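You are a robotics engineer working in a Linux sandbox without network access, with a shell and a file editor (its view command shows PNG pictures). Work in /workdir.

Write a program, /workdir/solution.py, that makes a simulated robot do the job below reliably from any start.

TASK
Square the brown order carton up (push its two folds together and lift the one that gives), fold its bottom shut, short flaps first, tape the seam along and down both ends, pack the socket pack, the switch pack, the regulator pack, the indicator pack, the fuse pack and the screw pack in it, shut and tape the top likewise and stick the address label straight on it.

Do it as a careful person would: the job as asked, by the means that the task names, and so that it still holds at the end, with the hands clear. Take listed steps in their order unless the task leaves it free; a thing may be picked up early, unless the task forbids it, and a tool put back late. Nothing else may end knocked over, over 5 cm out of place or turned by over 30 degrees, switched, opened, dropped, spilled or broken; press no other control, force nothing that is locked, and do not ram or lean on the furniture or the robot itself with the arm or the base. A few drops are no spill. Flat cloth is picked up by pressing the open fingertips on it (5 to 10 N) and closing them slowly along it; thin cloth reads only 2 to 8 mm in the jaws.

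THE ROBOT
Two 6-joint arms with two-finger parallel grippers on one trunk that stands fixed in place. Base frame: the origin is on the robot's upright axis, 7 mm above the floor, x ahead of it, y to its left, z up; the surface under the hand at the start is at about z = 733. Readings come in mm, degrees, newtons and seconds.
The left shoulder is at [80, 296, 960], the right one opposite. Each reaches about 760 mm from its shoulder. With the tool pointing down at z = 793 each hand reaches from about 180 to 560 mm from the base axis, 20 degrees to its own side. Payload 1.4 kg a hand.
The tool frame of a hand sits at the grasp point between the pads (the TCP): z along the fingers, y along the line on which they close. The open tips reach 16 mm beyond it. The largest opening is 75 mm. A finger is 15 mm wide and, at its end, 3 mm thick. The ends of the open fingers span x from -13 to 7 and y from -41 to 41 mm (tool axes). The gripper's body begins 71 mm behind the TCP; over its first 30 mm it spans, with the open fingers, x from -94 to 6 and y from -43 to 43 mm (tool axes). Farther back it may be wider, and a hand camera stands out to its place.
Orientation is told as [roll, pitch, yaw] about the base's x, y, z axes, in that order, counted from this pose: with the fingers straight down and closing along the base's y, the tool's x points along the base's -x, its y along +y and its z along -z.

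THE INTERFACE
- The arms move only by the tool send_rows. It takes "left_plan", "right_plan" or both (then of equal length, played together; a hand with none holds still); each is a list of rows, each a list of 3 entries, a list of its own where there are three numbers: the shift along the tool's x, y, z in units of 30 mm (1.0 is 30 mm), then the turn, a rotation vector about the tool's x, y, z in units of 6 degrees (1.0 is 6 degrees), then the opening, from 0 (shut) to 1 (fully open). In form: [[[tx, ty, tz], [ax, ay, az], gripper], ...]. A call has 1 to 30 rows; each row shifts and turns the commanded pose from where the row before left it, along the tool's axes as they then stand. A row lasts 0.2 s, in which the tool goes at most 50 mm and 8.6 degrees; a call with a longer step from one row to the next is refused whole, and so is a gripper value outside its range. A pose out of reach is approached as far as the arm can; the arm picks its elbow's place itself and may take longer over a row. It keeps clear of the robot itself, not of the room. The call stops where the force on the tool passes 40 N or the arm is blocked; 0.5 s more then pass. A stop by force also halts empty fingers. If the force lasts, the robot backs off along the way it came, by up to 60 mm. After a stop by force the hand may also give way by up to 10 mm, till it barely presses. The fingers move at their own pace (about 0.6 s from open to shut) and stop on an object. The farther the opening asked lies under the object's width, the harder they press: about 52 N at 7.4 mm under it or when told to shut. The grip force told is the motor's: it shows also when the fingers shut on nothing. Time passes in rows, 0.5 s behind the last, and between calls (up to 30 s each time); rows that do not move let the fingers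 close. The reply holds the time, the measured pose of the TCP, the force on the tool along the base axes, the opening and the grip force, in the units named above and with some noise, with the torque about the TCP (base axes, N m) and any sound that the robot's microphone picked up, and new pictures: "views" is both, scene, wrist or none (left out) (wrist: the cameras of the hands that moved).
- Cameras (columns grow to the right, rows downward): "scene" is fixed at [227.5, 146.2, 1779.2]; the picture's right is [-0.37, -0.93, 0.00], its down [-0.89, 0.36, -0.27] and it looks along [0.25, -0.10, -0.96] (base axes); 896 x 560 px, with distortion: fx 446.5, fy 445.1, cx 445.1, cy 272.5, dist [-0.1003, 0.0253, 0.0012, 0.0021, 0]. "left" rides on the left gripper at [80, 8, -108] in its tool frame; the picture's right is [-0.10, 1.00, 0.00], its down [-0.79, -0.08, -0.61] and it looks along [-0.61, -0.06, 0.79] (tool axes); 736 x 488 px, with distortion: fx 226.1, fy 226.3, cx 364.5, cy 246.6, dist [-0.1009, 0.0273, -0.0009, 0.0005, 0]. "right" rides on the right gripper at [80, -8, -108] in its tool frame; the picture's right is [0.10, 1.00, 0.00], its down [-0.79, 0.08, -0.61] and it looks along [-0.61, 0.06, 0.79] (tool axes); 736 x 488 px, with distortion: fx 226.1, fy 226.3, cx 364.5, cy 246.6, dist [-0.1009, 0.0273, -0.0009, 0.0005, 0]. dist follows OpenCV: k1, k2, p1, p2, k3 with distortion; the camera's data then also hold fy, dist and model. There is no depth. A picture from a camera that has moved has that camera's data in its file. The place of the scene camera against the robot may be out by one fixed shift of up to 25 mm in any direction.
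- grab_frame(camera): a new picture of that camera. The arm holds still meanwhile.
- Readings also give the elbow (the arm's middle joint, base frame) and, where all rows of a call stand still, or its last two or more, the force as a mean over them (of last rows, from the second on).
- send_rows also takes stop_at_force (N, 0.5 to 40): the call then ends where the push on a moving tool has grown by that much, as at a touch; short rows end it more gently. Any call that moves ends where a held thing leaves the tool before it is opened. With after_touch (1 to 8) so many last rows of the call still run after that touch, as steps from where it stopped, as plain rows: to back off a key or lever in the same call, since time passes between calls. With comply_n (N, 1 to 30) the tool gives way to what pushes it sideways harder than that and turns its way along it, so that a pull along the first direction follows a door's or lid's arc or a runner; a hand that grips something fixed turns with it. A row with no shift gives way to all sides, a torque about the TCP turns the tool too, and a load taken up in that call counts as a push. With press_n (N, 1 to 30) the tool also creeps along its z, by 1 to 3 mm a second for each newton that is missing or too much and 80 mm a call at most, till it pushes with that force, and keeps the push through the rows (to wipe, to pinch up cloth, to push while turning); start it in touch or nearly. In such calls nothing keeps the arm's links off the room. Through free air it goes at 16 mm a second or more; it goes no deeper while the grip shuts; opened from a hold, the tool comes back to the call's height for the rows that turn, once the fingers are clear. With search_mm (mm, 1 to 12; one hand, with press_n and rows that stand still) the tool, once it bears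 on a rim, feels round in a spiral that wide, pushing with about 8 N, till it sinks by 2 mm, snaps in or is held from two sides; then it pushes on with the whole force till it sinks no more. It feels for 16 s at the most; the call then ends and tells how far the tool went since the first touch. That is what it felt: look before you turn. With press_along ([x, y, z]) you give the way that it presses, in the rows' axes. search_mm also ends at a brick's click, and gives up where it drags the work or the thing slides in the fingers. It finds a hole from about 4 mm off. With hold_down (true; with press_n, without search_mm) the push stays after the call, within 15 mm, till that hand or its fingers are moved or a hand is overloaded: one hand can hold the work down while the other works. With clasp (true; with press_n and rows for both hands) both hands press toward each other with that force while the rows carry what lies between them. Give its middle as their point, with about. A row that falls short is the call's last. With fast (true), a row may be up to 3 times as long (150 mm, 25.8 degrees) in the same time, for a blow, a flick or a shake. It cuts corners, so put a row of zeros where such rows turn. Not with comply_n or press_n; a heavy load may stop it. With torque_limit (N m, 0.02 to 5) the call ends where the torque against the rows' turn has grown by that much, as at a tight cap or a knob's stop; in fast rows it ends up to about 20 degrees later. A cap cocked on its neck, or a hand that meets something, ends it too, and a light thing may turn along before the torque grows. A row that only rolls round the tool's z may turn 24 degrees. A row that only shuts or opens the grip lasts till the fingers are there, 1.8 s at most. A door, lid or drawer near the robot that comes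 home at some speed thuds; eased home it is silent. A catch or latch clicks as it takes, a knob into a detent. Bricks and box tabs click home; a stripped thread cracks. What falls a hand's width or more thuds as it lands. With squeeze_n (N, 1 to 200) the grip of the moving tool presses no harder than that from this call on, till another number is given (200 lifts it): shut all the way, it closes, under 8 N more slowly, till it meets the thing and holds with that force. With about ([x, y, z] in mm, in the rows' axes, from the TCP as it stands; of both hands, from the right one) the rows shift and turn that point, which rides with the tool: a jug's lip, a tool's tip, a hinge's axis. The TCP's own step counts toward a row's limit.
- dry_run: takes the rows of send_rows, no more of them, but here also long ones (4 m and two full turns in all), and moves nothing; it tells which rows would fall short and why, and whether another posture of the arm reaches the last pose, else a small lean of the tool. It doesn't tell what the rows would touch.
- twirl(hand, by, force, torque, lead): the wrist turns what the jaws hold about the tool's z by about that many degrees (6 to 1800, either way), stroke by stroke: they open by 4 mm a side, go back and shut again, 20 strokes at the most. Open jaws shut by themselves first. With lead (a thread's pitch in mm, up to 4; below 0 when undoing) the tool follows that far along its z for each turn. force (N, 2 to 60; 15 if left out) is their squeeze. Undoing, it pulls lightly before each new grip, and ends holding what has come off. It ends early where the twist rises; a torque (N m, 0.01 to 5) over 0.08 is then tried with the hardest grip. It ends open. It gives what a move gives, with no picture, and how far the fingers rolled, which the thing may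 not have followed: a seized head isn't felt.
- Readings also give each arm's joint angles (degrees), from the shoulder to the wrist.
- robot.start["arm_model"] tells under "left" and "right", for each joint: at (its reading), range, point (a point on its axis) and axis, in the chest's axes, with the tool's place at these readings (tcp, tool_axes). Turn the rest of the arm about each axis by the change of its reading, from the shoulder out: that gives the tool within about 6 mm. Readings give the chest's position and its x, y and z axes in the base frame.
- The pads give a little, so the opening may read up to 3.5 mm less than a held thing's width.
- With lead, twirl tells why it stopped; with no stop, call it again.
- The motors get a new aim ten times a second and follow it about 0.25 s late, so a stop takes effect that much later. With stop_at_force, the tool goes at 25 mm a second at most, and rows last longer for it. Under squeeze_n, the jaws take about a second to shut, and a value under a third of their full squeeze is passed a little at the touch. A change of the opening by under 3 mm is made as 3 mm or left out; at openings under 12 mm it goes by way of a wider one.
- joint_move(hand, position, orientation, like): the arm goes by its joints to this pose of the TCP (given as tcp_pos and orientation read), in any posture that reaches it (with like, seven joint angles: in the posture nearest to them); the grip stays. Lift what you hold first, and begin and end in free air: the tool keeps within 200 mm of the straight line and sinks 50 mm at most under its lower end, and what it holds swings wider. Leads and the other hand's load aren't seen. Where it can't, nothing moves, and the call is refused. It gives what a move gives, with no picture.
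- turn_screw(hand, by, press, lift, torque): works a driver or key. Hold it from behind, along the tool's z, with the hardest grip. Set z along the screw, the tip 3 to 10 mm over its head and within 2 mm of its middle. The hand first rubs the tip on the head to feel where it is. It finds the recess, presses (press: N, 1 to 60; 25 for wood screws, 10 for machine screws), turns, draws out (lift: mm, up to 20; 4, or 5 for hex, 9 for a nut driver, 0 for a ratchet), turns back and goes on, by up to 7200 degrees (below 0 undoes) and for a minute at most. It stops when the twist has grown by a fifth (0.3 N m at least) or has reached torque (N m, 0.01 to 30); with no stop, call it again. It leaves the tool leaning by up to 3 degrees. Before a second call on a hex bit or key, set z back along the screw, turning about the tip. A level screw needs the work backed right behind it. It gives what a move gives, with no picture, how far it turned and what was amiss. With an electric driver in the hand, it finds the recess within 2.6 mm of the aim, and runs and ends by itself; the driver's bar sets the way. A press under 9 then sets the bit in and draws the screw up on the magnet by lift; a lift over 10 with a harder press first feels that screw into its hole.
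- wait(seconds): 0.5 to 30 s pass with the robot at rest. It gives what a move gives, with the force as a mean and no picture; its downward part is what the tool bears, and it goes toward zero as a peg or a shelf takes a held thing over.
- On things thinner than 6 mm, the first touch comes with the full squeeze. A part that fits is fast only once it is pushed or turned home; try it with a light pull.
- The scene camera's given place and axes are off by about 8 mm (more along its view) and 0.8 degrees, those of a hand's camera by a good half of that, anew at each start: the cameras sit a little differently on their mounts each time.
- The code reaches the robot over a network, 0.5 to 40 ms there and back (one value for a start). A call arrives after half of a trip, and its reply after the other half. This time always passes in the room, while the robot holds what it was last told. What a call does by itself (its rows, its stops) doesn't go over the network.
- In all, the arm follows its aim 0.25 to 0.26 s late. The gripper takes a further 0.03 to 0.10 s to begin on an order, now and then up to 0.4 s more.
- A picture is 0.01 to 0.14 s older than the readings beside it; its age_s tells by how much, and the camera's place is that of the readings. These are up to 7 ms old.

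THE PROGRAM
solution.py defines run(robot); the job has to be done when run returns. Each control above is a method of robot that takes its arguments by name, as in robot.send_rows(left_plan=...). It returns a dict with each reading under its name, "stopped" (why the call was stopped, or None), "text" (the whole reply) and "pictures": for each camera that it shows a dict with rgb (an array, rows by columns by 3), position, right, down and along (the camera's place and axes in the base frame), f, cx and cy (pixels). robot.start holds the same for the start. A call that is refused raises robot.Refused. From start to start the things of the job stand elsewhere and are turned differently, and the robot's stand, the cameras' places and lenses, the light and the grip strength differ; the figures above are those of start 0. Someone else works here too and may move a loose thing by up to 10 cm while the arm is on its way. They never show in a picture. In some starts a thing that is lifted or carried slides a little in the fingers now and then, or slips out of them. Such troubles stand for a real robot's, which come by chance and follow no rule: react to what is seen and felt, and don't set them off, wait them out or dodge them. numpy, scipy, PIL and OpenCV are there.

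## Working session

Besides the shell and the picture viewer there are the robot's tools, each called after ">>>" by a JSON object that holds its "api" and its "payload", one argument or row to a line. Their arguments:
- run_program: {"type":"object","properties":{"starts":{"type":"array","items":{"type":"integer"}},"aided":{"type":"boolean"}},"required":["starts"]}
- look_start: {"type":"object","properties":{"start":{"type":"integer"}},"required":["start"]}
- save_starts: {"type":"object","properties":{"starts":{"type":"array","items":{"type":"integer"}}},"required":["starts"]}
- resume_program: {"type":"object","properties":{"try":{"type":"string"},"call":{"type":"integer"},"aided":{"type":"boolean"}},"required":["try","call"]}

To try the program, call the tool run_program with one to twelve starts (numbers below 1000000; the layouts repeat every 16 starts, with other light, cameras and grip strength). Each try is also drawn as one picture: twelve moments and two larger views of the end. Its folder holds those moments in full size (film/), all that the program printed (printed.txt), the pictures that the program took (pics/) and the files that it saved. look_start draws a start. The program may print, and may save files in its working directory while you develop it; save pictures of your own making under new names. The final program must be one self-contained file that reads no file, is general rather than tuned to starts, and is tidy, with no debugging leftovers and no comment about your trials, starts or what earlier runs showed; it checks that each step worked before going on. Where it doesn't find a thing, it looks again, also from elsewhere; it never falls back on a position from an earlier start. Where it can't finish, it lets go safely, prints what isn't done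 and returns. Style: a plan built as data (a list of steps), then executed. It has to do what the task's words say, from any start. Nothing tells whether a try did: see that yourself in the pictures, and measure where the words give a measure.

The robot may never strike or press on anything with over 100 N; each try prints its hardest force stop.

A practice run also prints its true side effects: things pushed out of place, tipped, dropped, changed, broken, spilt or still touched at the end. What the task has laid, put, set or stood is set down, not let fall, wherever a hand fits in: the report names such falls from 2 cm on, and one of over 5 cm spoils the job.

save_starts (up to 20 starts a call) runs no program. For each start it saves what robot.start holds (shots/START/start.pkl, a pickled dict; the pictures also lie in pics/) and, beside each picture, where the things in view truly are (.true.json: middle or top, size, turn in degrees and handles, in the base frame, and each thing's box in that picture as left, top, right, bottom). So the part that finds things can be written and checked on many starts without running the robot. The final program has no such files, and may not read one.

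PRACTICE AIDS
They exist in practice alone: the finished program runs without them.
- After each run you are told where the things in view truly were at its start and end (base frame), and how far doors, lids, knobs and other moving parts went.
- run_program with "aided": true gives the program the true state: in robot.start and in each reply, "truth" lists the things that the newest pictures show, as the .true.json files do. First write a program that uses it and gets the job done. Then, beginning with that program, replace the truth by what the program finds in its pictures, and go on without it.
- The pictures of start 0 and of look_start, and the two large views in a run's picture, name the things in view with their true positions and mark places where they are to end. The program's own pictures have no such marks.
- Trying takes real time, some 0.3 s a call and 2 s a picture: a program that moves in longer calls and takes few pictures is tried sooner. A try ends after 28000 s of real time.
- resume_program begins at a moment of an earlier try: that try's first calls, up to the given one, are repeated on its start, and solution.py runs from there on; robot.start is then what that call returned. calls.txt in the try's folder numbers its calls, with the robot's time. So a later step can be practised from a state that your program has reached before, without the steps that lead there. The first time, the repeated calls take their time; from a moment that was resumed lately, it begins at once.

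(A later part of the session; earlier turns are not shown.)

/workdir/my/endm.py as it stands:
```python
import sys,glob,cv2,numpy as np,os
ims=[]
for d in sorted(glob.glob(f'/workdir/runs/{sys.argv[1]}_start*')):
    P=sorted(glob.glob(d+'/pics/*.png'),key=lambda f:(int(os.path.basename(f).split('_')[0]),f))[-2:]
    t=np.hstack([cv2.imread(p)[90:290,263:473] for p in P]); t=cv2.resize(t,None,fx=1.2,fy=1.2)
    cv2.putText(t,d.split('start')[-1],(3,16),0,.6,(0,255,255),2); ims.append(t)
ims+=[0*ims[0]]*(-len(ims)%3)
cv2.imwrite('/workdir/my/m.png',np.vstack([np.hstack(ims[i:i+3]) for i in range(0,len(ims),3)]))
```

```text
truly, at the start (base frame, mm): brown order carton middle [412.0, 3.0, 742.0], turned -114.0 degrees; socket pack middle [319.0, 279.0, 762.0], turned 144.0 degrees; brown order carton inside top [369.0, 22.0, 818.0], turned -114.0 degrees; switch pack middle [273.0, 141.0, 762.0], turned 161.0 degrees; regulator pack middle [410.0, 268.0, 761.0], turned -109.0 degrees; indicator pack middle [453.0, 406.0, 754.0], turned -92.0 degrees; fuse pack middle [268.0, 378.0, 756.0], turned 94.0 degrees; screw pack middle [555.0, 176.0, 755.0], turned -34.0 degrees; address label middle [388.0, -479.0, 815.0], turned -94.0 degrees; brown order carton back bottom flap middle [268.0, -97.0, 751.0], turned to 0.0 degrees (shut 90.0, open 0.0); brown order carton right bottom flap middle [257.0, -131.0, 744.0], turned to -0.0 degrees (shut 90.0, open 0.0); brown order carton back wall middle [351.0, -134.0, 751.0], turned to 178.0 degrees (shut 90.0, open 0.0); brown order carton front bottom flap middle [329.0, 40.0, 742.0], turned to 0.0 degrees (shut 90.0, open 0.0); brown order carton left bottom flap middle [346.0, 70.0, 748.0], turned to 0.0 degrees (shut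 90.0, open 0.0); brown order carton left wall middle [426.0, 35.0, 748.0], turned to 2.0 degrees (shut 90.0, open 0.0); brown order carton back top flap middle [435.0, -171.0, 751.0], turned to 0.0 degrees (shut 90.0, open 0.0)
truly, at the end (base frame, mm): brown order carton middle [488.0, -7.0, 795.0], turned -98.0 degrees; address label middle [436.0, 3.0, 850.0], turned -8.0 degrees; label feeder middle [414.0, -481.0, 777.0], turned -94.0 degrees; red tape gun middle [491.0, -340.0, 769.0], turned -1.0 degrees; brown order carton left top flap middle [424.0, 74.0, 844.0], turned to 90.6 degrees (shut 90.0, open 0.0); brown order carton left wall middle [427.0, 112.0, 795.0], turned to 87.4 degrees (shut 90.0, open 0.0); brown order carton right top flap middle [400.0, -72.0, 843.0], turned to 91.4 degrees (shut 90.0, open 0.0); brown order carton right wall middle [396.0, -110.0, 795.0], turned to 87.4 degrees (shut 90.0, open 0.0); brown order carton back top flap middle [373.0, 3.0, 848.0], turned to 90.2 degrees (shut 90.0, open 0.0); brown order carton front top flap middle [450.0, -1.0, 848.0], turned to 90.2 degrees (shut 90.0, open 0.0); brown order carton back wall middle [335.0, 8.0, 795.0], turned to 92.6 degrees (shut 90.0, open 0.0)
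truly, parts that move: brown order carton back bottom flap turns from 90 (shut) to 0 (open) degrees: 0 at the start, 0 to 90.4 on the way, 90 at the end; brown order carton right bottom flap turns from 90 (shut) to 0 (open) degrees: -0 at the start, -0 to 151 on the way, 89.7 at the end; brown order carton back wall turns from 90 (shut) to 0 (open) degrees: 178 at the start, 45 to 178 on the way, 92.6 at the end; brown order carton front bottom flap turns from 90 (shut) to 0 (open) degrees: 0 at the start, 0 to 90.4 on the way, 90 at the end; brown order carton left bottom flap turns from 90 (shut) to 0 (open) degrees: 0 at the start, 0 to 150.6 on the way, 89.7 at the end; brown order carton left wall turns from 90 (shut) to 0 (open) degrees: 2 at the start, 2 to 135 on the way, 87.4 at the end; brown order carton back top flap turns from 90 (shut) to 0 (open) degrees: 0 at the start, -0.3 to 90.4 on the way, 90.2 at the end; brown order carton left top flap turns from 90 (shut) to 0 (open) degrees: 0 at the start, -1.5 to 149.9 on the way, 90.6 at the end
move the packs aside: stopped in row 5 (left hand): the held thing left the tool; the commanded pose is now the measured one
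move the packs aside: stopped in row 8 (left hand): the held thing left the tool; the commanded pose is now the measured one
pack the fuse pack: the jaws closed to 0 mm on the fuse pack

start 244: the program ran to its end; ended at 1436 s after 606 calls; force stops 0; side effects: none; picture: runs/120_start244/film.png
truly, at the start (base frame, mm): socket pack middle [414.0, 599.0, 770.0], turned -114.0 degrees; brown order carton inside top [517.0, 253.0, 827.0], turned -163.0 degrees; switch pack middle [410.0, 461.0, 770.0], turned -144.0 degrees; regulator pack middle [407.0, 361.0, 769.0], turned -30.0 degrees; indicator pack middle [584.0, 443.0, 762.0], turned -123.0 degrees; fuse pack middle [288.0, 394.0, 764.0], turned 74.0 degrees; screw pack middle [615.0, 565.0, 763.0], turned 155.0 degrees; address label middle [543.0, -354.0, 823.0], turned -100.0 degrees; brown order carton right top flap middle [378.0, 71.0, 753.0], turned to -0.0 degrees (shut 90.0, open 0.0); brown order carton back top flap middle [413.0, 77.0, 759.0], turned to 0.0 degrees (shut 90.0, open 0.0); brown order carton right wall middle [353.0, 155.0, 753.0], turned to 2.0 degrees (shut 90.0, open 0.0); brown order carton back wall middle [386.0, 165.0, 759.0], turned to 178.0 degrees (shut 90.0, open 0.0); brown order carton right bottom flap middle [328.0, 239.0, 753.0], turned to -0.0 degrees (shut 90.0, open 0.0); brown order carton back bottom flap middle [360.0, 253.0, 759.0], turned to 0.0 degrees (shut 90.0, open 0.0); brown order carton front top flap middle [556.0, 120.0, 750.0], turned to 0.0 degrees (shut 90.0, open 0.0); red tape gun middle [517.0, -149.0, 777.0], turned 3.0 degrees
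truly, at the end (base frame, mm): brown order carton middle [490.0, 72.0, 803.0], turned -96.0 degrees; address label middle [441.0, 79.0, 858.0], turned -6.0 degrees; brown order carton left top flap middle [422.0, 153.0, 850.0], turned to 93.2 degrees (shut 90.0, open 0.0); brown order carton left wall middle [426.0, 191.0, 803.0], turned to 89.7 degrees (shut 90.0, open 0.0); label feeder middle [568.0, -358.0, 786.0], turned -100.0 degrees; brown order carton back top flap middle [375.0, 84.0, 856.0], turned to 90.2 degrees (shut 90.0, open 0.0); brown order carton front top flap middle [452.0, 76.0, 856.0], turned to 89.9 degrees (shut 90.0, open 0.0); brown order carton back wall middle [337.0, 88.0, 803.0], turned to 90.3 degrees (shut 90.0, open 0.0); red tape gun middle [521.0, -145.0, 777.0], turned 5.0 degrees; brown order carton right top flap middle [405.0, 7.0, 852.0], turned to 89.9 degrees (shut 90.0, open 0.0); brown order carton right wall middle [401.0, -31.0, 803.0], turned to 89.7 degrees (shut 90.0, open 0.0)
truly, parts that move: brown order carton right top flap turns from 90 (shut) to 0 (open) degrees: -0 at the start, -0 to 133.6 on the way, 89.9 at the end; brown order carton back top flap turns from 90 (shut) to 0 (open) degrees: 0 at the start, 0 to 90.5 on the way, 90.2 at the end; brown order carton right wall turns from 90 (shut) to 0 (open) degrees: 2 at the start, 2 to 91.3 on the way, 89.7 at the end; brown order carton back wall turns from 90 (shut) to 0 (open) degrees: 178 at the start, 45 to 178 on the way, 90.3 at the end; brown order carton right bottom flap turns from 90 (shut) to 0 (open) degrees: -0 at the start, -0 to 152.8 on the way, 89.7 at the end; brown order carton back bottom flap turns from 90 (shut) to 0 (open) degrees: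 0 at the start, 0 to 90.4 on the way, 90 at the end; brown order carton front top flap turns from 90 (shut) to 0 (open) degrees: 0 at the start, -0.1 to 90.5 on the way, 89.9 at the end; brown order carton front bottom flap turns from 90 (shut) to 0 (open) degrees: 0 at the start, 0 to 90.4 on the way, 90 at the end
pack the switch pack: stopped in row 1 (left hand): the held thing left the tool; the commanded pose is now the measured one
pack the switch pack: the jaws closed to 0 mm on the switch pack

start 245: the program ran to its end; ended at 1441 s after 616 calls; force stops 0; side effects: none; picture: runs/120_start245/film.png
truly, at the start (base frame, mm): brown order carton middle [426.0, 162.0, 750.0], turned -88.0 degrees; socket pack middle [473.0, 557.0, 770.0], turned 34.0 degrees; brown order carton inside top [379.0, 161.0, 826.0], turned -88.0 degrees; switch pack middle [337.0, 404.0, 770.0], turned -160.0 degrees; regulator pack middle [625.0, 460.0, 769.0], turned 81.0 degrees; indicator pack middle [448.0, 366.0, 762.0], turned -151.0 degrees; fuse pack middle [607.0, 355.0, 764.0], turned 84.0 degrees; screw pack middle [641.0, 280.0, 763.0], turned 57.0 degrees; address label middle [515.0, -336.0, 823.0], turned -105.0 degrees; brown order carton back bottom flap middle [339.0, 10.0, 759.0], turned to 0.0 degrees (shut 90.0, open 0.0); brown order carton right bottom flap middle [344.0, -25.0, 752.0], turned to -0.0 degrees (shut 90.0, open 0.0); brown order carton front bottom flap middle [335.0, 160.0, 750.0], turned to 0.0 degrees (shut 90.0, open 0.0); brown order carton left bottom flap middle [338.0, 195.0, 756.0], turned to 0.0 degrees (shut 90.0, open 0.0); brown order carton back wall middle [430.0, 13.0, 759.0], turned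 to 178.0 degrees (shut 90.0, open 0.0); brown order carton left wall middle [425.0, 198.0, 756.0], turned to 2.0 degrees (shut 90.0, open 0.0); brown order carton left top flap middle [513.0, 200.0, 756.0], turned to 0.0 degrees (shut 90.0, open 0.0)
truly, at the end (base frame, mm): brown order carton middle [506.0, 50.0, 803.0], turned -87.0 degrees; address label middle [458.0, 52.0, 858.0], turned 3.0 degrees; label feeder middle [449.0, -410.0, 785.0], turned -138.0 degrees; brown order carton left top flap middle [428.0, 117.0, 852.0], turned to 89.9 degrees (shut 90.0, open 0.0); brown order carton left wall middle [424.0, 155.0, 803.0], turned to 87.4 degrees (shut 90.0, open 0.0); brown order carton front top flap middle [468.0, 48.0, 856.0], turned to 90.0 degrees (shut 90.0, open 0.0); brown order carton back top flap middle [391.0, 38.0, 856.0], turned to 90.2 degrees (shut 90.0, open 0.0); brown order carton right wall middle [434.0, -69.0, 803.0], turned to 87.4 degrees (shut 90.0, open 0.0); brown order carton right top flap middle [431.0, -31.0, 852.0], turned to 90.5 degrees (shut 90.0, open 0.0); brown order carton back wall middle [353.0, 36.0, 803.0], turned to 92.6 degrees (shut 90.0, open 0.0); red tape gun middle [592.0, -125.0, 777.0], turned 15.0 degrees
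truly, parts that move: brown order carton back bottom flap turns from 90 (shut) to 0 (open) degrees: 0 at the start, 0 to 90.4 on the way, 90 at the end; brown order carton right bottom flap turns from 90 (shut) to 0 (open) degrees: -0 at the start, -0 to 150.8 on the way, 89.7 at the end; brown order carton front bottom flap turns from 90 (shut) to 0 (open) degrees: 0 at the start, 0 to 90.4 on the way, 90 at the end; brown order carton left bottom flap turns from 90 (shut) to 0 (open) degrees: 0 at the start, 0 to 151.9 on the way, 89.7 at the end; brown order carton back wall turns from 90 (shut) to 0 (open) degrees: 178 at the start, 45 to 178 on the way, 92.6 at the end; brown order carton left wall turns from 90 (shut) to 0 (open) degrees: 2 at the start, 2 to 135 on the way, 87.4 at the end; brown order carton left top flap turns from 90 (shut) to 0 (open) degrees: 0 at the start, -1.2 to 147.7 on the way, 89.9 at the end; brown order carton front top flap turns from 90 (shut) to 0 (open) degrees: 0 at the start, 0 to 90.3 on the way, 90 at the end
move the tape gun aside: the tape gun does not come down
move the tape gun aside: stopped in row 4 (right hand): the held thing left the tool; the commanded pose is now the measured one
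pack the indicator pack: stopped in row 1 (left hand): the held thing left the tool; the commanded pose is now the measured one

start 246: the program ran to its end; ended at 1337 s after 566 calls; force stops 0; side effects: none; picture: runs/120_start246/film.png
truly, at the start (base frame, mm): brown order carton middle [427.0, 55.0, 744.0], turned -86.0 degrees; socket pack middle [499.0, 358.0, 765.0], turned -110.0 degrees; brown order carton inside top [380.0, 51.0, 821.0], turned -86.0 degrees; switch pack middle [389.0, 435.0, 765.0], turned -139.0 degrees; regulator pack middle [399.0, 272.0, 764.0], turned 33.0 degrees; indicator pack middle [494.0, 244.0, 757.0], turned -35.0 degrees; fuse pack middle [601.0, 265.0, 759.0], turned 12.0 degrees; screw pack middle [277.0, 410.0, 758.0], turned -1.0 degrees; address label middle [443.0, -443.0, 818.0], turned -88.0 degrees; brown order carton back bottom flap middle [346.0, -101.0, 753.0], turned to 0.0 degrees (shut 90.0, open 0.0); brown order carton front bottom flap middle [336.0, 48.0, 744.0], turned to 0.0 degrees (shut 90.0, open 0.0); brown order carton left bottom flap middle [338.0, 84.0, 751.0], turned to 0.0 degrees (shut 90.0, open 0.0); brown order carton right bottom flap middle [353.0, -136.0, 747.0], turned to -0.0 degrees (shut 90.0, open 0.0); brown order carton back wall middle [437.0, -95.0, 753.0], turned to 178.0 degrees (shut 90.0, open 0.0); brown order carton left wall middle [425.0, 90.0, 751.0], turned to 2.0 degrees (shut 90.0, open 0.0); brown order carton back top flap middle [529.0, -89.0, 753.0], turned to 0.0 degrees (shut 90.0, open 0.0)
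truly, at the end (base frame, mm): brown order carton middle [488.0, 0.0, 797.0], turned -95.0 degrees; address label middle [437.0, 3.0, 852.0], turned -4.0 degrees; label feeder middle [469.0, -442.0, 780.0], turned -88.0 degrees; red tape gun middle [409.0, -271.0, 772.0], turned 3.0 degrees; brown order carton left top flap middle [419.0, 76.0, 846.0], turned to 91.3 degrees (shut 90.0, open 0.0); brown order carton left wall middle [420.0, 114.0, 798.0], turned to 87.4 degrees (shut 90.0, open 0.0); brown order carton right top flap middle [403.0, -71.0, 846.0], turned to 91.0 degrees (shut 90.0, open 0.0); brown order carton right wall middle [401.0, -109.0, 798.0], turned to 87.4 degrees (shut 90.0, open 0.0); brown order carton back top flap middle [372.0, 3.0, 851.0], turned to 90.2 degrees (shut 90.0, open 0.0); brown order carton front top flap middle [450.0, 3.0, 850.0], turned to 90.3 degrees (shut 90.0, open 0.0); brown order carton back wall middle [334.0, 6.0, 798.0], turned to 92.6 degrees (shut 90.0, open 0.0)
truly, parts that move: brown order carton back bottom flap turns from 90 (shut) to 0 (open) degrees: 0 at the start, 0 to 90.4 on the way, 90 at the end; brown order carton front bottom flap turns from 90 (shut) to 0 (open) degrees: 0 at the start, 0 to 90.4 on the way, 90 at the end; brown order carton left bottom flap turns from 90 (shut) to 0 (open) degrees: 0 at the start, 0 to 153.8 on the way, 89.7 at the end; brown order carton right bottom flap turns from 90 (shut) to 0 (open) degrees: -0 at the start, -0 to 151.1 on the way, 89.7 at the end; brown order carton back wall turns from 90 (shut) to 0 (open) degrees: 178 at the start, 45 to 178 on the way, 92.6 at the end; brown order carton left wall turns from 90 (shut) to 0 (open) degrees: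 2 at the start, 2 to 135 on the way, 87.4 at the end; brown order carton back top flap turns from 90 (shut) to 0 (open) degrees: 0 at the start, 0 to 90.3 on the way, 90.2 at the end; brown order carton right top flap turns from 90 (shut) to 0 (open) degrees: -0 at the start, -0 to 150.2 on the way, 91 at the end

start 247: the program ran to its end; ended at 1449 s after 590 calls; force stops 0; side effects: none; picture: runs/120_start247/film.png
truly, at the start (base frame, mm): brown order carton middle [314.0, 146.0, 734.0], turned -55.0 degrees; socket pack middle [158.0, 512.0, 754.0], turned -73.0 degrees; brown order carton inside top [276.0, 119.0, 811.0], turned -55.0 degrees; switch pack middle [406.0, 405.0, 754.0], turned -135.0 degrees; regulator pack middle [310.0, 585.0, 753.0], turned 178.0 degrees; indicator pack middle [225.0, 329.0, 746.0], turned -134.0 degrees; fuse pack middle [532.0, 191.0, 748.0], turned 92.0 degrees; screw pack middle [502.0, 482.0, 747.0], turned 4.0 degrees; address label middle [589.0, -313.0, 808.0], turned -112.0 degrees; brown order carton front bottom flap middle [240.0, 93.0, 734.0], turned to 0.0 degrees (shut 90.0, open 0.0); brown order carton back bottom flap middle [327.0, -29.0, 743.0], turned to 0.0 degrees (shut 90.0, open 0.0); brown order carton left bottom flap middle [222.0, 124.0, 741.0], turned to 0.0 degrees (shut 90.0, open 0.0); brown order carton back wall middle [401.0, 24.0, 743.0], turned to 178.0 degrees (shut 90.0, open 0.0); brown order carton left wall middle [294.0, 175.0, 741.0], turned to 2.0 degrees (shut 90.0, open 0.0); brown order carton front top flap middle [388.0, 199.0, 734.0], turned to 0.0 degrees (shut 90.0, open 0.0); brown order carton back top flap middle [475.0, 77.0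, 743.0], turned to 0.0 degrees (shut 90.0, open 0.0)
truly, at the end (base frame, mm): brown order carton middle [496.0, 124.0, 787.0], turned -91.0 degrees; address label middle [447.0, 124.0, 842.0], turned -2.0 degrees; brown order carton left top flap middle [422.0, 196.0, 835.0], turned to 92.7 degrees (shut 90.0, open 0.0); brown order carton left wall middle [422.0, 234.0, 787.0], turned to 87.4 degrees (shut 90.0, open 0.0); brown order carton back top flap middle [380.0, 120.0, 840.0], turned to 90.2 degrees (shut 90.0, open 0.0); brown order carton front top flap middle [458.0, 125.0, 840.0], turned to 90.0 degrees (shut 90.0, open 0.0); label feeder middle [613.0, -322.0, 770.0], turned -112.0 degrees; brown order carton back wall middle [342.0, 121.0, 787.0], turned to 92.6 degrees (shut 90.0, open 0.0); brown order carton right top flap middle [416.0, 49.0, 836.0], turned to 91.3 degrees (shut 90.0, open 0.0); red tape gun middle [491.0, -118.0, 761.0], turned 6.0 degrees; brown order carton right wall middle [416.0, 11.0, 787.0], turned to 87.4 degrees (shut 90.0, open 0.0); carton leaflet middle [727.0, 180.0, 865.0], turned -82.0 degrees
truly, parts that move: brown order carton front bottom flap turns from 90 (shut) to 0 (open) degrees: 0 at the start, 0 to 90.4 on the way, 90 at the end; brown order carton back bottom flap turns from 90 (shut) to 0 (open) degrees: 0 at the start, 0 to 90.4 on the way, 90 at the end; brown order carton left bottom flap turns from 90 (shut) to 0 (open) degrees: 0 at the start, 0 to 151.3 on the way, 89.7 at the end; brown order carton back wall turns from 90 (shut) to 0 (open) degrees: 178 at the start, 45 to 178 on the way, 92.6 at the end; brown order carton left wall turns from 90 (shut) to 0 (open) degrees: 2 at the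 start, 2 to 135 on the way, 87.4 at the end; brown order carton front top flap turns from 90 (shut) to 0 (open) degrees: 0 at the start, 0 to 90.4 on the way, 90 at the end; brown order carton back top flap turns from 90 (shut) to 0 (open) degrees: 0 at the start, 0 to 90.4 on the way, 90.2 at the end; brown order carton left top flap turns from 90 (shut) to 0 (open) degrees: 0 at the start, -1.5 to 152.9 on the way, 92.7 at the end
pack the socket pack: stopped in row 9 (left hand): the held thing left the tool; the commanded pose is now the measured one

start 248: the program ran to its end; ended at 1308 s after 559 calls; force stops 0; side effects: none; picture: runs/120_start248/film.png
truly, at the start (base frame, mm): brown order carton middle [393.0, 168.0, 751.0], turned -67.0 degrees; socket pack middle [450.0, 486.0, 771.0], turned -56.0 degrees; brown order carton inside top [349.0, 149.0, 827.0], turned -67.0 degrees; switch pack middle [317.0, 369.0, 771.0], turned -98.0 degrees; regulator pack middle [627.0, 375.0, 770.0], turned -23.0 degrees; indicator pack middle [718.0, 209.0, 763.0], turned 36.0 degrees; fuse pack middle [604.0, 243.0, 765.0], turned -67.0 degrees; screw pack middle [532.0, 324.0, 764.0], turned 2.0 degrees; address label middle [369.0, -438.0, 824.0], turned -90.0 degrees; brown order carton back bottom flap middle [368.0, -6.0, 760.0], turned to 0.0 degrees (shut 90.0, open 0.0); brown order carton front bottom flap middle [309.0, 132.0, 751.0], turned to 0.0 degrees (shut 90.0, open 0.0); brown order carton left bottom flap middle [298.0, 165.0, 757.0], turned to 0.0 degrees (shut 90.0, open 0.0); brown order carton back wall middle [452.0, 30.0, 760.0], turned to 178.0 degrees (shut 90.0, open 0.0); brown order carton left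 wall middle [379.0, 200.0, 757.0], turned to 2.0 degrees (shut 90.0, open 0.0); brown order carton left top flap middle [459.0, 235.0, 757.0], turned to 0.0 degrees (shut 90.0, open 0.0); brown order carton back top flap middle [536.0, 67.0, 760.0], turned to 0.0 degrees (shut 90.0, open 0.0)
truly, at the end (base frame, mm): brown order carton middle [486.0, 6.0, 804.0], turned -94.0 degrees; address label middle [438.0, 12.0, 859.0], turned -4.0 degrees; label feeder middle [395.0, -439.0, 786.0], turned -91.0 degrees; red tape gun middle [415.0, -264.0, 778.0], turned -12.0 degrees; brown order carton left top flap middle [416.0, 82.0, 852.0], turned to 91.1 degrees (shut 90.0, open 0.0); brown order carton left wall middle [417.0, 120.0, 804.0], turned to 87.4 degrees (shut 90.0, open 0.0); brown order carton right top flap middle [402.0, -65.0, 853.0], turned to 91.0 degrees (shut 90.0, open 0.0); brown order carton right wall middle [401.0, -103.0, 804.0], turned to 87.4 degrees (shut 90.0, open 0.0); brown order carton back top flap middle [370.0, 8.0, 857.0], turned to 90.2 degrees (shut 90.0, open 0.0); brown order carton front top flap middle [448.0, 9.0, 857.0], turned to 90.0 degrees (shut 90.0, open 0.0); brown order carton back wall middle [332.0, 11.0, 804.0], turned to 92.6 degrees (shut 90.0, open 0.0)
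truly, parts that move: brown order carton back bottom flap turns from 90 (shut) to 0 (open) degrees: 0 at the start, 0 to 90.3 on the way, 90 at the end; brown order carton front bottom flap turns from 90 (shut) to 0 (open) degrees: 0 at the start, 0 to 90.4 on the way, 90 at the end; brown order carton left bottom flap turns from 90 (shut) to 0 (open) degrees: 0 at the start, 0 to 150.6 on the way, 89.7 at the end; brown order carton back wall turns from 90 (shut) to 0 (open) degrees: 178 at the start, 45 to 178 on the way, 92.6 at the end; brown order carton left wall turns from 90 (shut) to 0 (open) degrees: 2 at the start, 2 to 135 on the way, 87.4 at the end; brown order carton left top flap turns from 90 (shut) to 0 (open) degrees: 0 at the start, -1.5 to 150.5 on the way, 91.1 at the end; brown order carton back top flap turns from 90 (shut) to 0 (open) degrees: 0 at the start, -0.3 to 90.4 on the way, 90.2 at the end; brown order carton front top flap turns from 90 (shut) to 0 (open) degrees: 0 at the start, 0 to 90.4 on the way, 90 at the end

start 249: the program ran to its end; ended at 1431 s after 597 calls; force stops 0; side effects: none; picture: runs/120_start249/film.png
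truly, at the start (base frame, mm): brown order carton middle [393.0, 2.0, 735.0], turned -93.0 degrees; socket pack middle [305.0, 208.0, 755.0], turned -88.0 degrees; brown order carton inside top [346.0, 5.0, 811.0], turned -93.0 degrees; switch pack middle [317.0, 401.0, 755.0], turned 124.0 degrees; regulator pack middle [598.0, 79.0, 754.0], turned 57.0 degrees; indicator pack middle [490.0, 281.0, 747.0], turned 145.0 degrees; fuse pack middle [420.0, 174.0, 749.0], turned -61.0 degrees; screw pack middle [608.0, 161.0, 748.0], turned -24.0 degrees; address label middle [438.0, -506.0, 808.0], turned -93.0 degrees; brown order carton left bottom flap middle [308.0, 42.0, 741.0], turned to 0.0 degrees (shut 90.0, open 0.0); brown order carton left wall middle [395.0, 37.0, 741.0], turned to 2.0 degrees (shut 90.0, open 0.0); brown order carton back bottom flap middle [293.0, -142.0, 744.0], turned to 0.0 degrees (shut 90.0, open 0.0); brown order carton front bottom flap middle [302.0, 7.0, 735.0], turned to 0.0 degrees (shut 90.0, open 0.0); brown order carton left top flap middle [482.0, 32.0, 741.0], turned to 0.0 degrees (shut 90.0, open 0.0); brown order carton back wall middle [384.0, -148.0, 744.0], turned to 178.0 degrees (shut 90.0, open 0.0); brown order carton front top flap middle [484.0, -3.0, 735.0], turned to 0.0 degrees (shut 90.0, open 0.0)
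truly, at the end (base frame, mm): brown order carton middle [486.0, 1.0, 788.0], turned -95.0 degrees; address label middle [436.0, 9.0, 843.0], turned -5.0 degrees; red tape gun middle [374.0, -351.0, 762.0], turned -3.0 degrees; label feeder middle [464.0, -508.0, 770.0], turned -93.0 degrees; brown order carton left top flap middle [417.0, 78.0, 837.0], turned to 90.3 degrees (shut 90.0, open 0.0); brown order carton left wall middle [419.0, 116.0, 788.0], turned to 87.5 degrees (shut 90.0, open 0.0); brown order carton right top flap middle [401.0, -68.0, 835.0], turned to 92.8 degrees (shut 90.0, open 0.0); brown order carton right wall middle [399.0, -107.0, 788.0], turned to 87.5 degrees (shut 90.0, open 0.0); brown order carton back top flap middle [370.0, 5.0, 841.0], turned to 90.3 degrees (shut 90.0, open 0.0); brown order carton front top flap middle [448.0, 4.0, 841.0], turned to 90.2 degrees (shut 90.0, open 0.0); brown order carton back wall middle [332.0, 9.0, 788.0], turned to 92.5 degrees (shut 90.0, open 0.0)
truly, parts that move: brown order carton left bottom flap turns from 90 (shut) to 0 (open) degrees: 0 at the start, 0 to 151.3 on the way, 89.7 at the end; brown order carton left wall turns from 90 (shut) to 0 (open) degrees: 2 at the start, 2 to 135 on the way, 87.5 at the end; brown order carton back bottom flap turns from 90 (shut) to 0 (open) degrees: 0 at the start, 0 to 90.4 on the way, 90 at the end; brown order carton front bottom flap turns from 90 (shut) to 0 (open) degrees: 0 at the start, 0 to 90.4 on the way, 90 at the end; brown order carton left top flap turns from 90 (shut) to 0 (open) degrees: 0 at the start, -0.2 to 149.1 on the way, 90.3 at the end; brown order carton back wall turns from 90 (shut) to 0 (open) degrees: 178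 at the start, 45 to 178 on the way, 92.5 at the end; brown order carton front top flap turns from 90 (shut) to 0 (open) degrees: 0 at the start, 0 to 90.4 on the way, 90.2 at the end; brown order carton back top flap turns from 90 (shut) to 0 (open) degrees: 0 at the start, 0 to 90.4 on the way, 90.3 at the end
pack the regulator pack: the regulator pack lies elsewhere now

start 251: the program ran to its end; ended at 1375 s after 571 calls; force stops 0; side effects: none; picture: runs/120_start251/film.png
truly, at the start (base frame, mm): brown order carton middle [533.0, 242.0, 749.0], turned -89.0 degrees; socket pack middle [505.0, 566.0, 769.0], turned -94.0 degrees; switch pack middle [381.0, 609.0, 769.0], turned 8.0 degrees; regulator pack middle [670.0, 584.0, 768.0], turned 17.0 degrees; indicator pack middle [366.0, 398.0, 761.0], turned -156.0 degrees; fuse pack middle [399.0, 498.0, 763.0], turned 171.0 degrees; screw pack middle [717.0, 488.0, 762.0], turned -83.0 degrees; address label middle [726.0, -303.0, 823.0], turned -110.0 degrees; brown order carton left bottom flap middle [445.0, 277.0, 756.0], turned to 0.0 degrees (shut 90.0, open 0.0); brown order carton back bottom flap middle [443.0, 91.0, 758.0], turned to 0.0 degrees (shut 90.0, open 0.0); brown order carton right bottom flap middle [447.0, 56.0, 752.0], turned to -0.0 degrees (shut 90.0, open 0.0); brown order carton front bottom flap middle [442.0, 241.0, 749.0], turned to 0.0 degrees (shut 90.0, open 0.0); brown order carton left wall middle [533.0, 277.0, 756.0], turned to 2.0 degrees (shut 90.0, open 0.0); brown order carton back wall middle [534.0, 92.0, 758.0], turned to 178.0 degrees (shut 90.0, open 0.0); brown order carton left top flap middle [620.0, 278.0, 756.0], turned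 to 0.0 degrees (shut 90.0, open 0.0); brown order carton front top flap middle [624.0, 243.0, 749.0], turned to 0.0 degrees (shut 90.0, open 0.0)
truly, at the end (base frame, mm): brown order carton middle [531.0, 84.0, 802.0], turned -92.0 degrees; address label middle [481.0, 91.0, 858.0], turned -2.0 degrees; brown order carton left top flap middle [459.0, 157.0, 851.0], turned to 90.6 degrees (shut 90.0, open 0.0); brown order carton left wall middle [458.0, 195.0, 802.0], turned to 87.4 degrees (shut 90.0, open 0.0); brown order carton back top flap middle [416.0, 81.0, 855.0], turned to 90.2 degrees (shut 90.0, open 0.0); brown order carton front top flap middle [493.0, 85.0, 855.0], turned to 90.0 degrees (shut 90.0, open 0.0); brown order carton back wall middle [378.0, 83.0, 802.0], turned to 92.6 degrees (shut 90.0, open 0.0); brown order carton right top flap middle [451.0, 10.0, 851.0], turned to 91.6 degrees (shut 90.0, open 0.0); brown order carton right wall middle [451.0, -28.0, 802.0], turned to 87.4 degrees (shut 90.0, open 0.0); label feeder middle [750.0, -312.0, 785.0], turned -110.0 degrees; red tape gun middle [615.0, -107.0, 776.0], turned 20.0 degrees
truly, parts that move: brown order carton left bottom flap turns from 90 (shut) to 0 (open) degrees: 0 at the start, 0 to 149.6 on the way, 89.7 at the end; brown order carton back bottom flap turns from 90 (shut) to 0 (open) degrees: 0 at the start, 0 to 90.4 on the way, 90 at the end; brown order carton right bottom flap turns from 90 (shut) to 0 (open) degrees: -0 at the start, -0 to 154.6 on the way, 89.7 at the end; brown order carton front bottom flap turns from 90 (shut) to 0 (open) degrees: 0 at the start, 0 to 90.3 on the way, 90 at the end; brown order carton left wall turns from 90 (shut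) to 0 (open) degrees: 2 at the start, 2 to 135 on the way, 87.4 at the end; brown order carton back wall turns from 90 (shut) to 0 (open) degrees: 178 at the start, 45 to 178 on the way, 92.6 at the end; brown order carton left top flap turns from 90 (shut) to 0 (open) degrees: 0 at the start, -1.4 to 149.6 on the way, 90.6 at the end; brown order carton front top flap turns from 90 (shut) to 0 (open) degrees: 0 at the start, 0 to 90.3 on the way, 90 at the end

start 255: the program ran to its end; ended at 1319 s after 545 calls; force stops 0; side effects: none; picture: runs/120_start255/film.png
truly, at the start (base frame, mm): brown order carton middle [382.0, 189.0, 744.0], turned -46.0 degrees; socket pack middle [372.0, 440.0, 764.0], turned -16.0 degrees; brown order carton inside top [348.0, 156.0, 821.0], turned -46.0 degrees; switch pack middle [262.0, 466.0, 764.0], turned 74.0 degrees; regulator pack middle [414.0, 578.0, 763.0], turned -13.0 degrees; indicator pack middle [479.0, 477.0, 756.0], turned 143.0 degrees; fuse pack middle [529.0, 336.0, 758.0], turned 17.0 degrees; screw pack middle [584.0, 464.0, 757.0], turned 50.0 degrees; address label middle [469.0, -323.0, 817.0], turned -95.0 degrees; brown order carton front bottom flap middle [317.0, 125.0, 744.0], turned to 0.0 degrees (shut 90.0, open 0.0); brown order carton left bottom flap middle [295.0, 153.0, 750.0], turned to 0.0 degrees (shut 90.0, open 0.0); brown order carton back bottom flap middle [421.0, 18.0, 753.0], turned to 0.0 degrees (shut 90.0, open 0.0); brown order carton left wall middle [357.0, 214.0, 750.0], turned to 2.0 degrees (shut 90.0, open 0.0); brown order carton back wall middle [487.0, 82.0, 753.0], turned to 178.0 degrees (shut 90.0, open 0.0); brown order carton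 left top flap middle [420.0, 275.0, 750.0], turned to 0.0 degrees (shut 90.0, open 0.0); brown order carton front top flap middle [447.0, 253.0, 744.0], turned to 0.0 degrees (shut 90.0, open 0.0)
truly, at the end (base frame, mm): brown order carton middle [492.0, 108.0, 797.0], turned -97.0 degrees; address label middle [438.0, 115.0, 852.0], turned -7.0 degrees; brown order carton left top flap middle [427.0, 188.0, 845.0], turned to 92.7 degrees (shut 90.0, open 0.0); brown order carton left wall middle [430.0, 226.0, 797.0], turned to 87.4 degrees (shut 90.0, open 0.0); label feeder middle [497.0, -324.0, 780.0], turned -95.0 degrees; brown order carton back top flap middle [377.0, 117.0, 850.0], turned to 90.2 degrees (shut 90.0, open 0.0); brown order carton front top flap middle [454.0, 113.0, 850.0], turned to 90.3 degrees (shut 90.0, open 0.0); brown order carton back wall middle [339.0, 122.0, 797.0], turned to 92.6 degrees (shut 90.0, open 0.0); brown order carton right top flap middle [405.0, 42.0, 846.0], turned to 90.8 degrees (shut 90.0, open 0.0); red tape gun middle [527.0, -101.0, 771.0], turned 17.0 degrees; brown order carton right wall middle [401.0, 4.0, 797.0], turned to 87.4 degrees (shut 90.0, open 0.0)
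truly, parts that move: brown order carton front bottom flap turns from 90 (shut) to 0 (open) degrees: 0 at the start, -0.8 to 90.3 on the way, 90 at the end; brown order carton left bottom flap turns from 90 (shut) to 0 (open) degrees: 0 at the start, 0 to 149.5 on the way, 89.7 at the end; brown order carton back bottom flap turns from 90 (shut) to 0 (open) degrees: 0 at the start, -1.2 to 90.4 on the way, 90 at the end; brown order carton left wall turns from 90 (shut) to 0 (open) degrees: 2 at the start, 2 to 135 on the way, 87.4 at the end; brown order carton back wall turns from 90 (shut) to 0 (open) degrees: 178 at the start, 45 to 178 on the way, 92.6 at the end; brown order carton left top flap turns from 90 (shut) to 0 (open) degrees: 0 at the start, -0.8 to 152.7 on the way, 92.7 at the end; brown order carton front top flap turns from 90 (shut) to 0 (open) degrees: 0 at the start, 0 to 90.4 on the way, 90.3 at the end; brown order carton back top flap turns from 90 (shut) to 0 (open) degrees: 0 at the start, 0 to 90.4 on the way, 90.2 at the end
```

```bash
cd /workdir && python3 my/endm.py 120; ls runs/120_start245/pics | grep png | tr '\n' ' ' | sed 's/.png//g' | cut -c300-1300; echo; sed -n '26,90p' runs/120_start245/calls.txt | awk '{printf "%s:%s%s ", $1,$2,($4=="send_rows"?"":"("$4")")} END{print ""}'; grep -v "send_rows$\|wait$\|joint_move$" runs/120_start245/calls.txt | cut -c1-160; sed -n 1,200p src/f_things.py
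```

```text
right 062_left 062_right 064_left 064_right 067_left 067_right 069_left 069_right 072_right 082_right 085_left 085_right 087_left 099_left 099_right 105_left 105_right 108_left 120_left 131_left 143_left 155_left 155_right 184_left 184_right 192_left 192_right 213_left 213_right 218_left 218_right 222_left 222_right 246_left 246_right 248_right 253_left 253_right 326_left 326_right 330_left 330_right 334_left 334_right 342_left 342_right 350_left 350_right 354_left 354_right 356_left 361_left 361_right 372_left 374_left 379_left 379_right 390_left 392_left 397_left 397_right 406_left 408_left 418_left 418_right 420_left 420_right 422_left 422_right 424_left 424_right 426_left 432_left 432_right 440_left 442_left 447_left 447_right 458_left 461_left 467_left 467_right 475_left 480_left 480_right 500_left 500_right 505_left 505_right 509_left 509_right 532_left 532_right 534_right 541_left 541_right 612_left 612_right 617_left 617_right 621_left 621_right 626_left 626_right 630_left 630_r

26:45.5 27:46.2 28:48.8 29:49.5 30:82.9 31:83.6 32:85.4 33:87.4 34:88.9 35:94.5 36:96.8 37:99.4 38:100.9 39:101.8 40:102.6(joint_move) 41:103.3(joint_move) 42:105.7 43:107.0 44:108.3 45:109.0(joint_move) 46:109.8(joint_move) 47:113.8 48:114.5 49:118.4 50:119.2 51:121.2 52:121.9 53:124.7 54:125.4 55:136.7 56:137.4 57:139.2 58:141.2 59:142.9 60:145.7 61:148.0 62:148.8 63:150.3 64:151.8 65:152.6 66:156.8 67:157.5 68:162.2 69:163.0 70:164.8 71:167.7 72:169.3 73:173.8 74:176.2 75:176.9 76:178.4 77:179.8 78:184.4 79:185.2 80:187.9 81:192.8 82:195.3 83:197.7 84:198.4 85:203.1 86:203.8 87:205.6 88:208.2 89:209.7 90:215.2 


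# ---------------------------------------------------------------- taking things and setting them down

def hover(way):
    return way.but(38 * EZ - 30 * way.R[:, 2], grip=min(75, way.grip + 36))


def squared(grasp):
    """The grasp once the jaws have shut: they turn the thing until its sides lie flat on the pads."""
    across = grasp.R[:, 1]
    return grasp.but(R=from_rotvec(np.degrees(cross(across, across.round()))) @ grasp.R)


def grasp_ease(job, hand, grasp, x, scene):
    way = grasp.on(*job.world.pose(x)).but(grip=min(75, grasp.grip + 20))
    ease = job.ease(hand, [way, hover(way)], scene)
    return ease if ease < 0 else min(ease, job.ease(hand, [way.but(8 * EZ)], scene, 0))


def usable(job, hand, thing, grasps, *places, least=5):
    """Those grasps that suit the thing where it lies and at these places, the easy ones first."""
    scene = job.scene(thing)
    eases = [min([grasp_ease(job, hand, grasp, thing.x, scene),
                  *(grasp_ease(job, hand, squared(grasp), x, scene) for x in places)]) for grasp in grasps]
    return [grasps[i] for i in sorted(range(len(grasps)), key=lambda i: -min(eases[i], 12)) if eases[i] >= least]


def holds(arm, width):
    return -5 < arm.width - width < 4.5


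def reseat(thing):
    """Tells the arm where the weight and the bulk of what it holds now are."""
    seat, (weight, middle) = thing.seat(), thing.weight
    thing.holder.load = weight, (middle - seat.p) @ seat.R
    thing.holder.cargo = np.column_stack([(thing.bulk[:, :3] - seat.p) @ seat.R, thing.bulk[:, 3]])


def part_with(thing):
    """Notes that the thing is out of the hand, about where the hand had it."""
    origin, axes = thing.pose()
    thing.holder.unload()
    thing.holder, thing.x = None, vec(*origin[:2], bearing(axes[:, 0]))


def straddle(job, hand, thing, grasp):
    """Brings the open jaws down on either side of the thing."""
    job.approach(thing, **{hand: hover(grasp.on(*thing.pose()))})
    way = grasp.on(*thing.pose())
    job.move(14, **{hand: [hover(way).but(-20 * EZ), way.but(grip=min(75, way.grip + 20))]})
    trace('reach', *(job.arm[hand].point() - way.point))  #DEV
    return way


def take(job, hand, thing, grasp, squeeze):
    """Takes a thing up; if a finger comes down on something, the hand first rises and looks again."""
    arm, way = job.arm[hand], straddle(job, hand, thing, grasp)
    if arm.point()[2] - way.point[2] > 8:
        print('  !landed', arm.point() - way.point)  #DEV
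        job.move(14, **{hand: hover(way)})
        way = straddle(job, hand, thing, grasp)
    job.jaws(hand, 0, 6, squeeze_n=squeeze)
    miss = arm.point() - way.point  #DEV
    if not holds(arm, grasp.grip):
        raise Trouble(f"the jaws closed to {arm.width:.0f} mm on the {thing.name}")
    thing.holder, thing.grasp, thing.source, thing.x = arm, squared(grasp), thing.x, np.zeros(3)
    reseat(thing)
    job.move(14, **{hand: hover(way).but(grip=0)})
    print('   took', thing.name, 'miss', miss, 'width', arm.width, terr(thing, now()))  #DEV
    check_hold(thing)


def check_hold(thing):
    if not holds(thing.holder, thing.grasp.grip):
        raise Trouble(f"the {thing.name} has slipped")


def gauge_seat(job, thing, views, least=0):
    """Measures how the thing sits between the jaws."""
    before = thing.x.copy()
    fit = refine(thing, views, job.world.things, (14, 8, 4, 3), vec(6, 6, 5))
    note(job.world, thing, before, fit)  #DEV
    if fit < .15:
        thing.x = before
    reseat(thing)
    if fit < least or (abs(thing.x) > (10, 10, 7.5)).any():
        raise Trouble(f"the {thing.name} has slid in the jaws")


def release(job, thing, play):
    """Opens the jaws by so much."""
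    arm = thing.holder
    check_hold(thing)
    part_with(thing)
    job.jaws(arm.hand, 0, 1)
    job.jaws(arm.hand, min(75, thing.grasp.grip + play), squeeze_n=200)


def carry(job, hand, goal):
    """Low and level, so that what may slip has not far to fall; or else by any free way."""
    arm, other, scene = job.arm[hand], job.other(hand), job.scene()
    for up in (0, 30, 45):
        ways = [arm.goal.toward(goal, t).but(up * EZ) for t in np.linspace(0, 1, 21)]
        if all(arm.slack(way) > 1 and min(scene.room(spheres), apart(spheres, other.balls(other.goal)) - 20) > 15
               for way in ways for spheres in [arm.balls(way)]):
            return job.move(22, 4.5, **{hand: [ways[0], ways[-1], goal]})
    return job.travel(**{hand: goal})


def put(job, thing, x):
    """Sets a thing down; if it hangs askew and keeps the hand up, a loose grip lets it settle."""
    hand, way = thing.holder.hand, thing.seat().but(grip=0).on(*job.world.pose(x))
    carry(job, hand, hover(way).but(grip=0))
    job.move(12, **{hand: [way.but(30 * EZ), way.but(4 * EZ), way.but(EZ), way.but(-2 * EZ)]})
    print('   down', job.arm[hand].point() - way.point, terr(thing, now()))  #DEV
    if job.arm[hand].point()[2] - way.point[2] > 12:
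        job.jaws(hand, 0, 10, squeeze_n=6)
        print('  !settled', job.arm[hand].point() - way.point, job.arm[hand].width, terr(thing, now()))  #DEV
    if norm(job.arm[hand].point() - way.point) > 45:
        raise Trouble(f"the {thing.name} does not come down")
    release(job, thing, 20)
    job.move(20, **{hand: hover(way).but(grip=None)})


def berths(job, hand, thing, turns, room):
    """Free places for the thing within the hand's reach: first those with that much room around them."""
    world = job.world
    gap, inside = gaps([*work_zone(job), *world.solids(thing)]), gaps(world.brinks())
    outline = np.vstack([np.linspace(solid[0], np.roll(solid[0], 1, 0), 4).reshape(-1, 3) for _, solid in thing.build()])
    places = []
    for azimuth, turn in itertools.product(SIDE[hand] * np.arange(-24, 80, 3), turns):
        middles, axes = shoulder(hand) + np.arange(220, 530, 12)[:, None] * heading(azimuth), rot(EZ, azimuth + turn)
        free = np.minimum(gap(middles[:, None] + outline @ axes.T).min(1), inside(middles + axes @ thing.weight[1]) - 25)
        places += [(-min(had, room), -k, abs(azimuth), *middle[:2], azimuth + turn)
                   for k, (middle, had) in enumerate(zip(middles, free)) if had >= 8]
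    return [vec(*place[3:]) for place in sorted(places)]


def removals(job, hand, thing, grasps, later, turns, room):
    """Pairs of one of the grasps and a free place to take the thing to, at which one of the later grasps suits."""
    scene = job.scene(thing)
    for least, x in itertools.product((9, 5), berths(job, hand, thing, turns, room)):
        if grasps and any(grasp_ease(job, hand, grasp, x, scene) >= least + 2 for grasp in later):
            yield from ((grasp, x) for grasp in grasps[:4] if grasp_ease(job, hand, squared(grasp), x, scene) >= least)


def berth(job, hand, thing, *terms):
    for removal in removals(job, hand, thing, *terms):
        return removal
    raise Trouble(f"there is no free place for the {thing.name}")


def in_the_way(job, thing):
    return gaps(work_zone(job))(thing.corners()).min() < 2


# ---------------------------------------------------------------- the tape gun

# To carry the gun, the hand's camera is on the side of the handle's end; to tape, on that of the roll.
CARRYING = [Way(vec(along, 0, 24), aim(0, pitch), grip=20) for pitch, along in ((90, 30), (78, 32), (66, 35), (55, 38))]
TAPING = [Way(vec(35, 0, 24), aim(180, 105), grip=20)]


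def gun_grasps(job, *places):
    """The grasps that suit the gun; if none of the usual ones suits well, also those that lean another way."""
    usual = CARRYING + TAPING
    leaning = [Way(vec(30, 0, 24), aim(180, pitch), grip=20) for pitch in (90, 78, 118)]
    leaning += [grasp.but(3 * EZ, R=rot(EX, lean) @ grasp.R) for lean in (15, -15) for grasp in usual]
    suiting = partial(usable, job, "right", job.world.gun)
    return suiting(usual, *places) or suiting(usual + leaning, *places, least=0)


def park_gun(job):
    """Leaves the gun beside the work, turned so that the hand can take it for taping."""
    gun = job.world.gun
    if not in_the_way(job, gun) and usable(job, "right", gun, TAPING):
        return
    grasp, x = berth(job, "right", gun, gun_grasps(job), TAPING, range(72, 289, 12), 30)
    print('  park', x)  #DEV
    take_gun(job, grasp)
    put(job, gun, x)
    job.find(gun, job.views("right"))


def take_gun(job, grasp):
    gun = job.world.gun
    if grasp not in CARRYING + TAPING: print('  !leaning', grasp.R[:, 2] * 100)  #DEV
    try:
        take(job, "right", gun, grasp, 200)
    finally:
        if job.gun_home is None and gun.holder:
            job.gun_home = gun.source


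def return_gun(job):
    gun = job.world.gun
    if not usable(job, "right", gun, gun_grasps(job, job.gun_home)):
        grasp, x = berth(job, "right", gun, gun_grasps(job), CARRYING[2:3], (90, -90, 78, -78), 30)
        take_gun(job, grasp)
```

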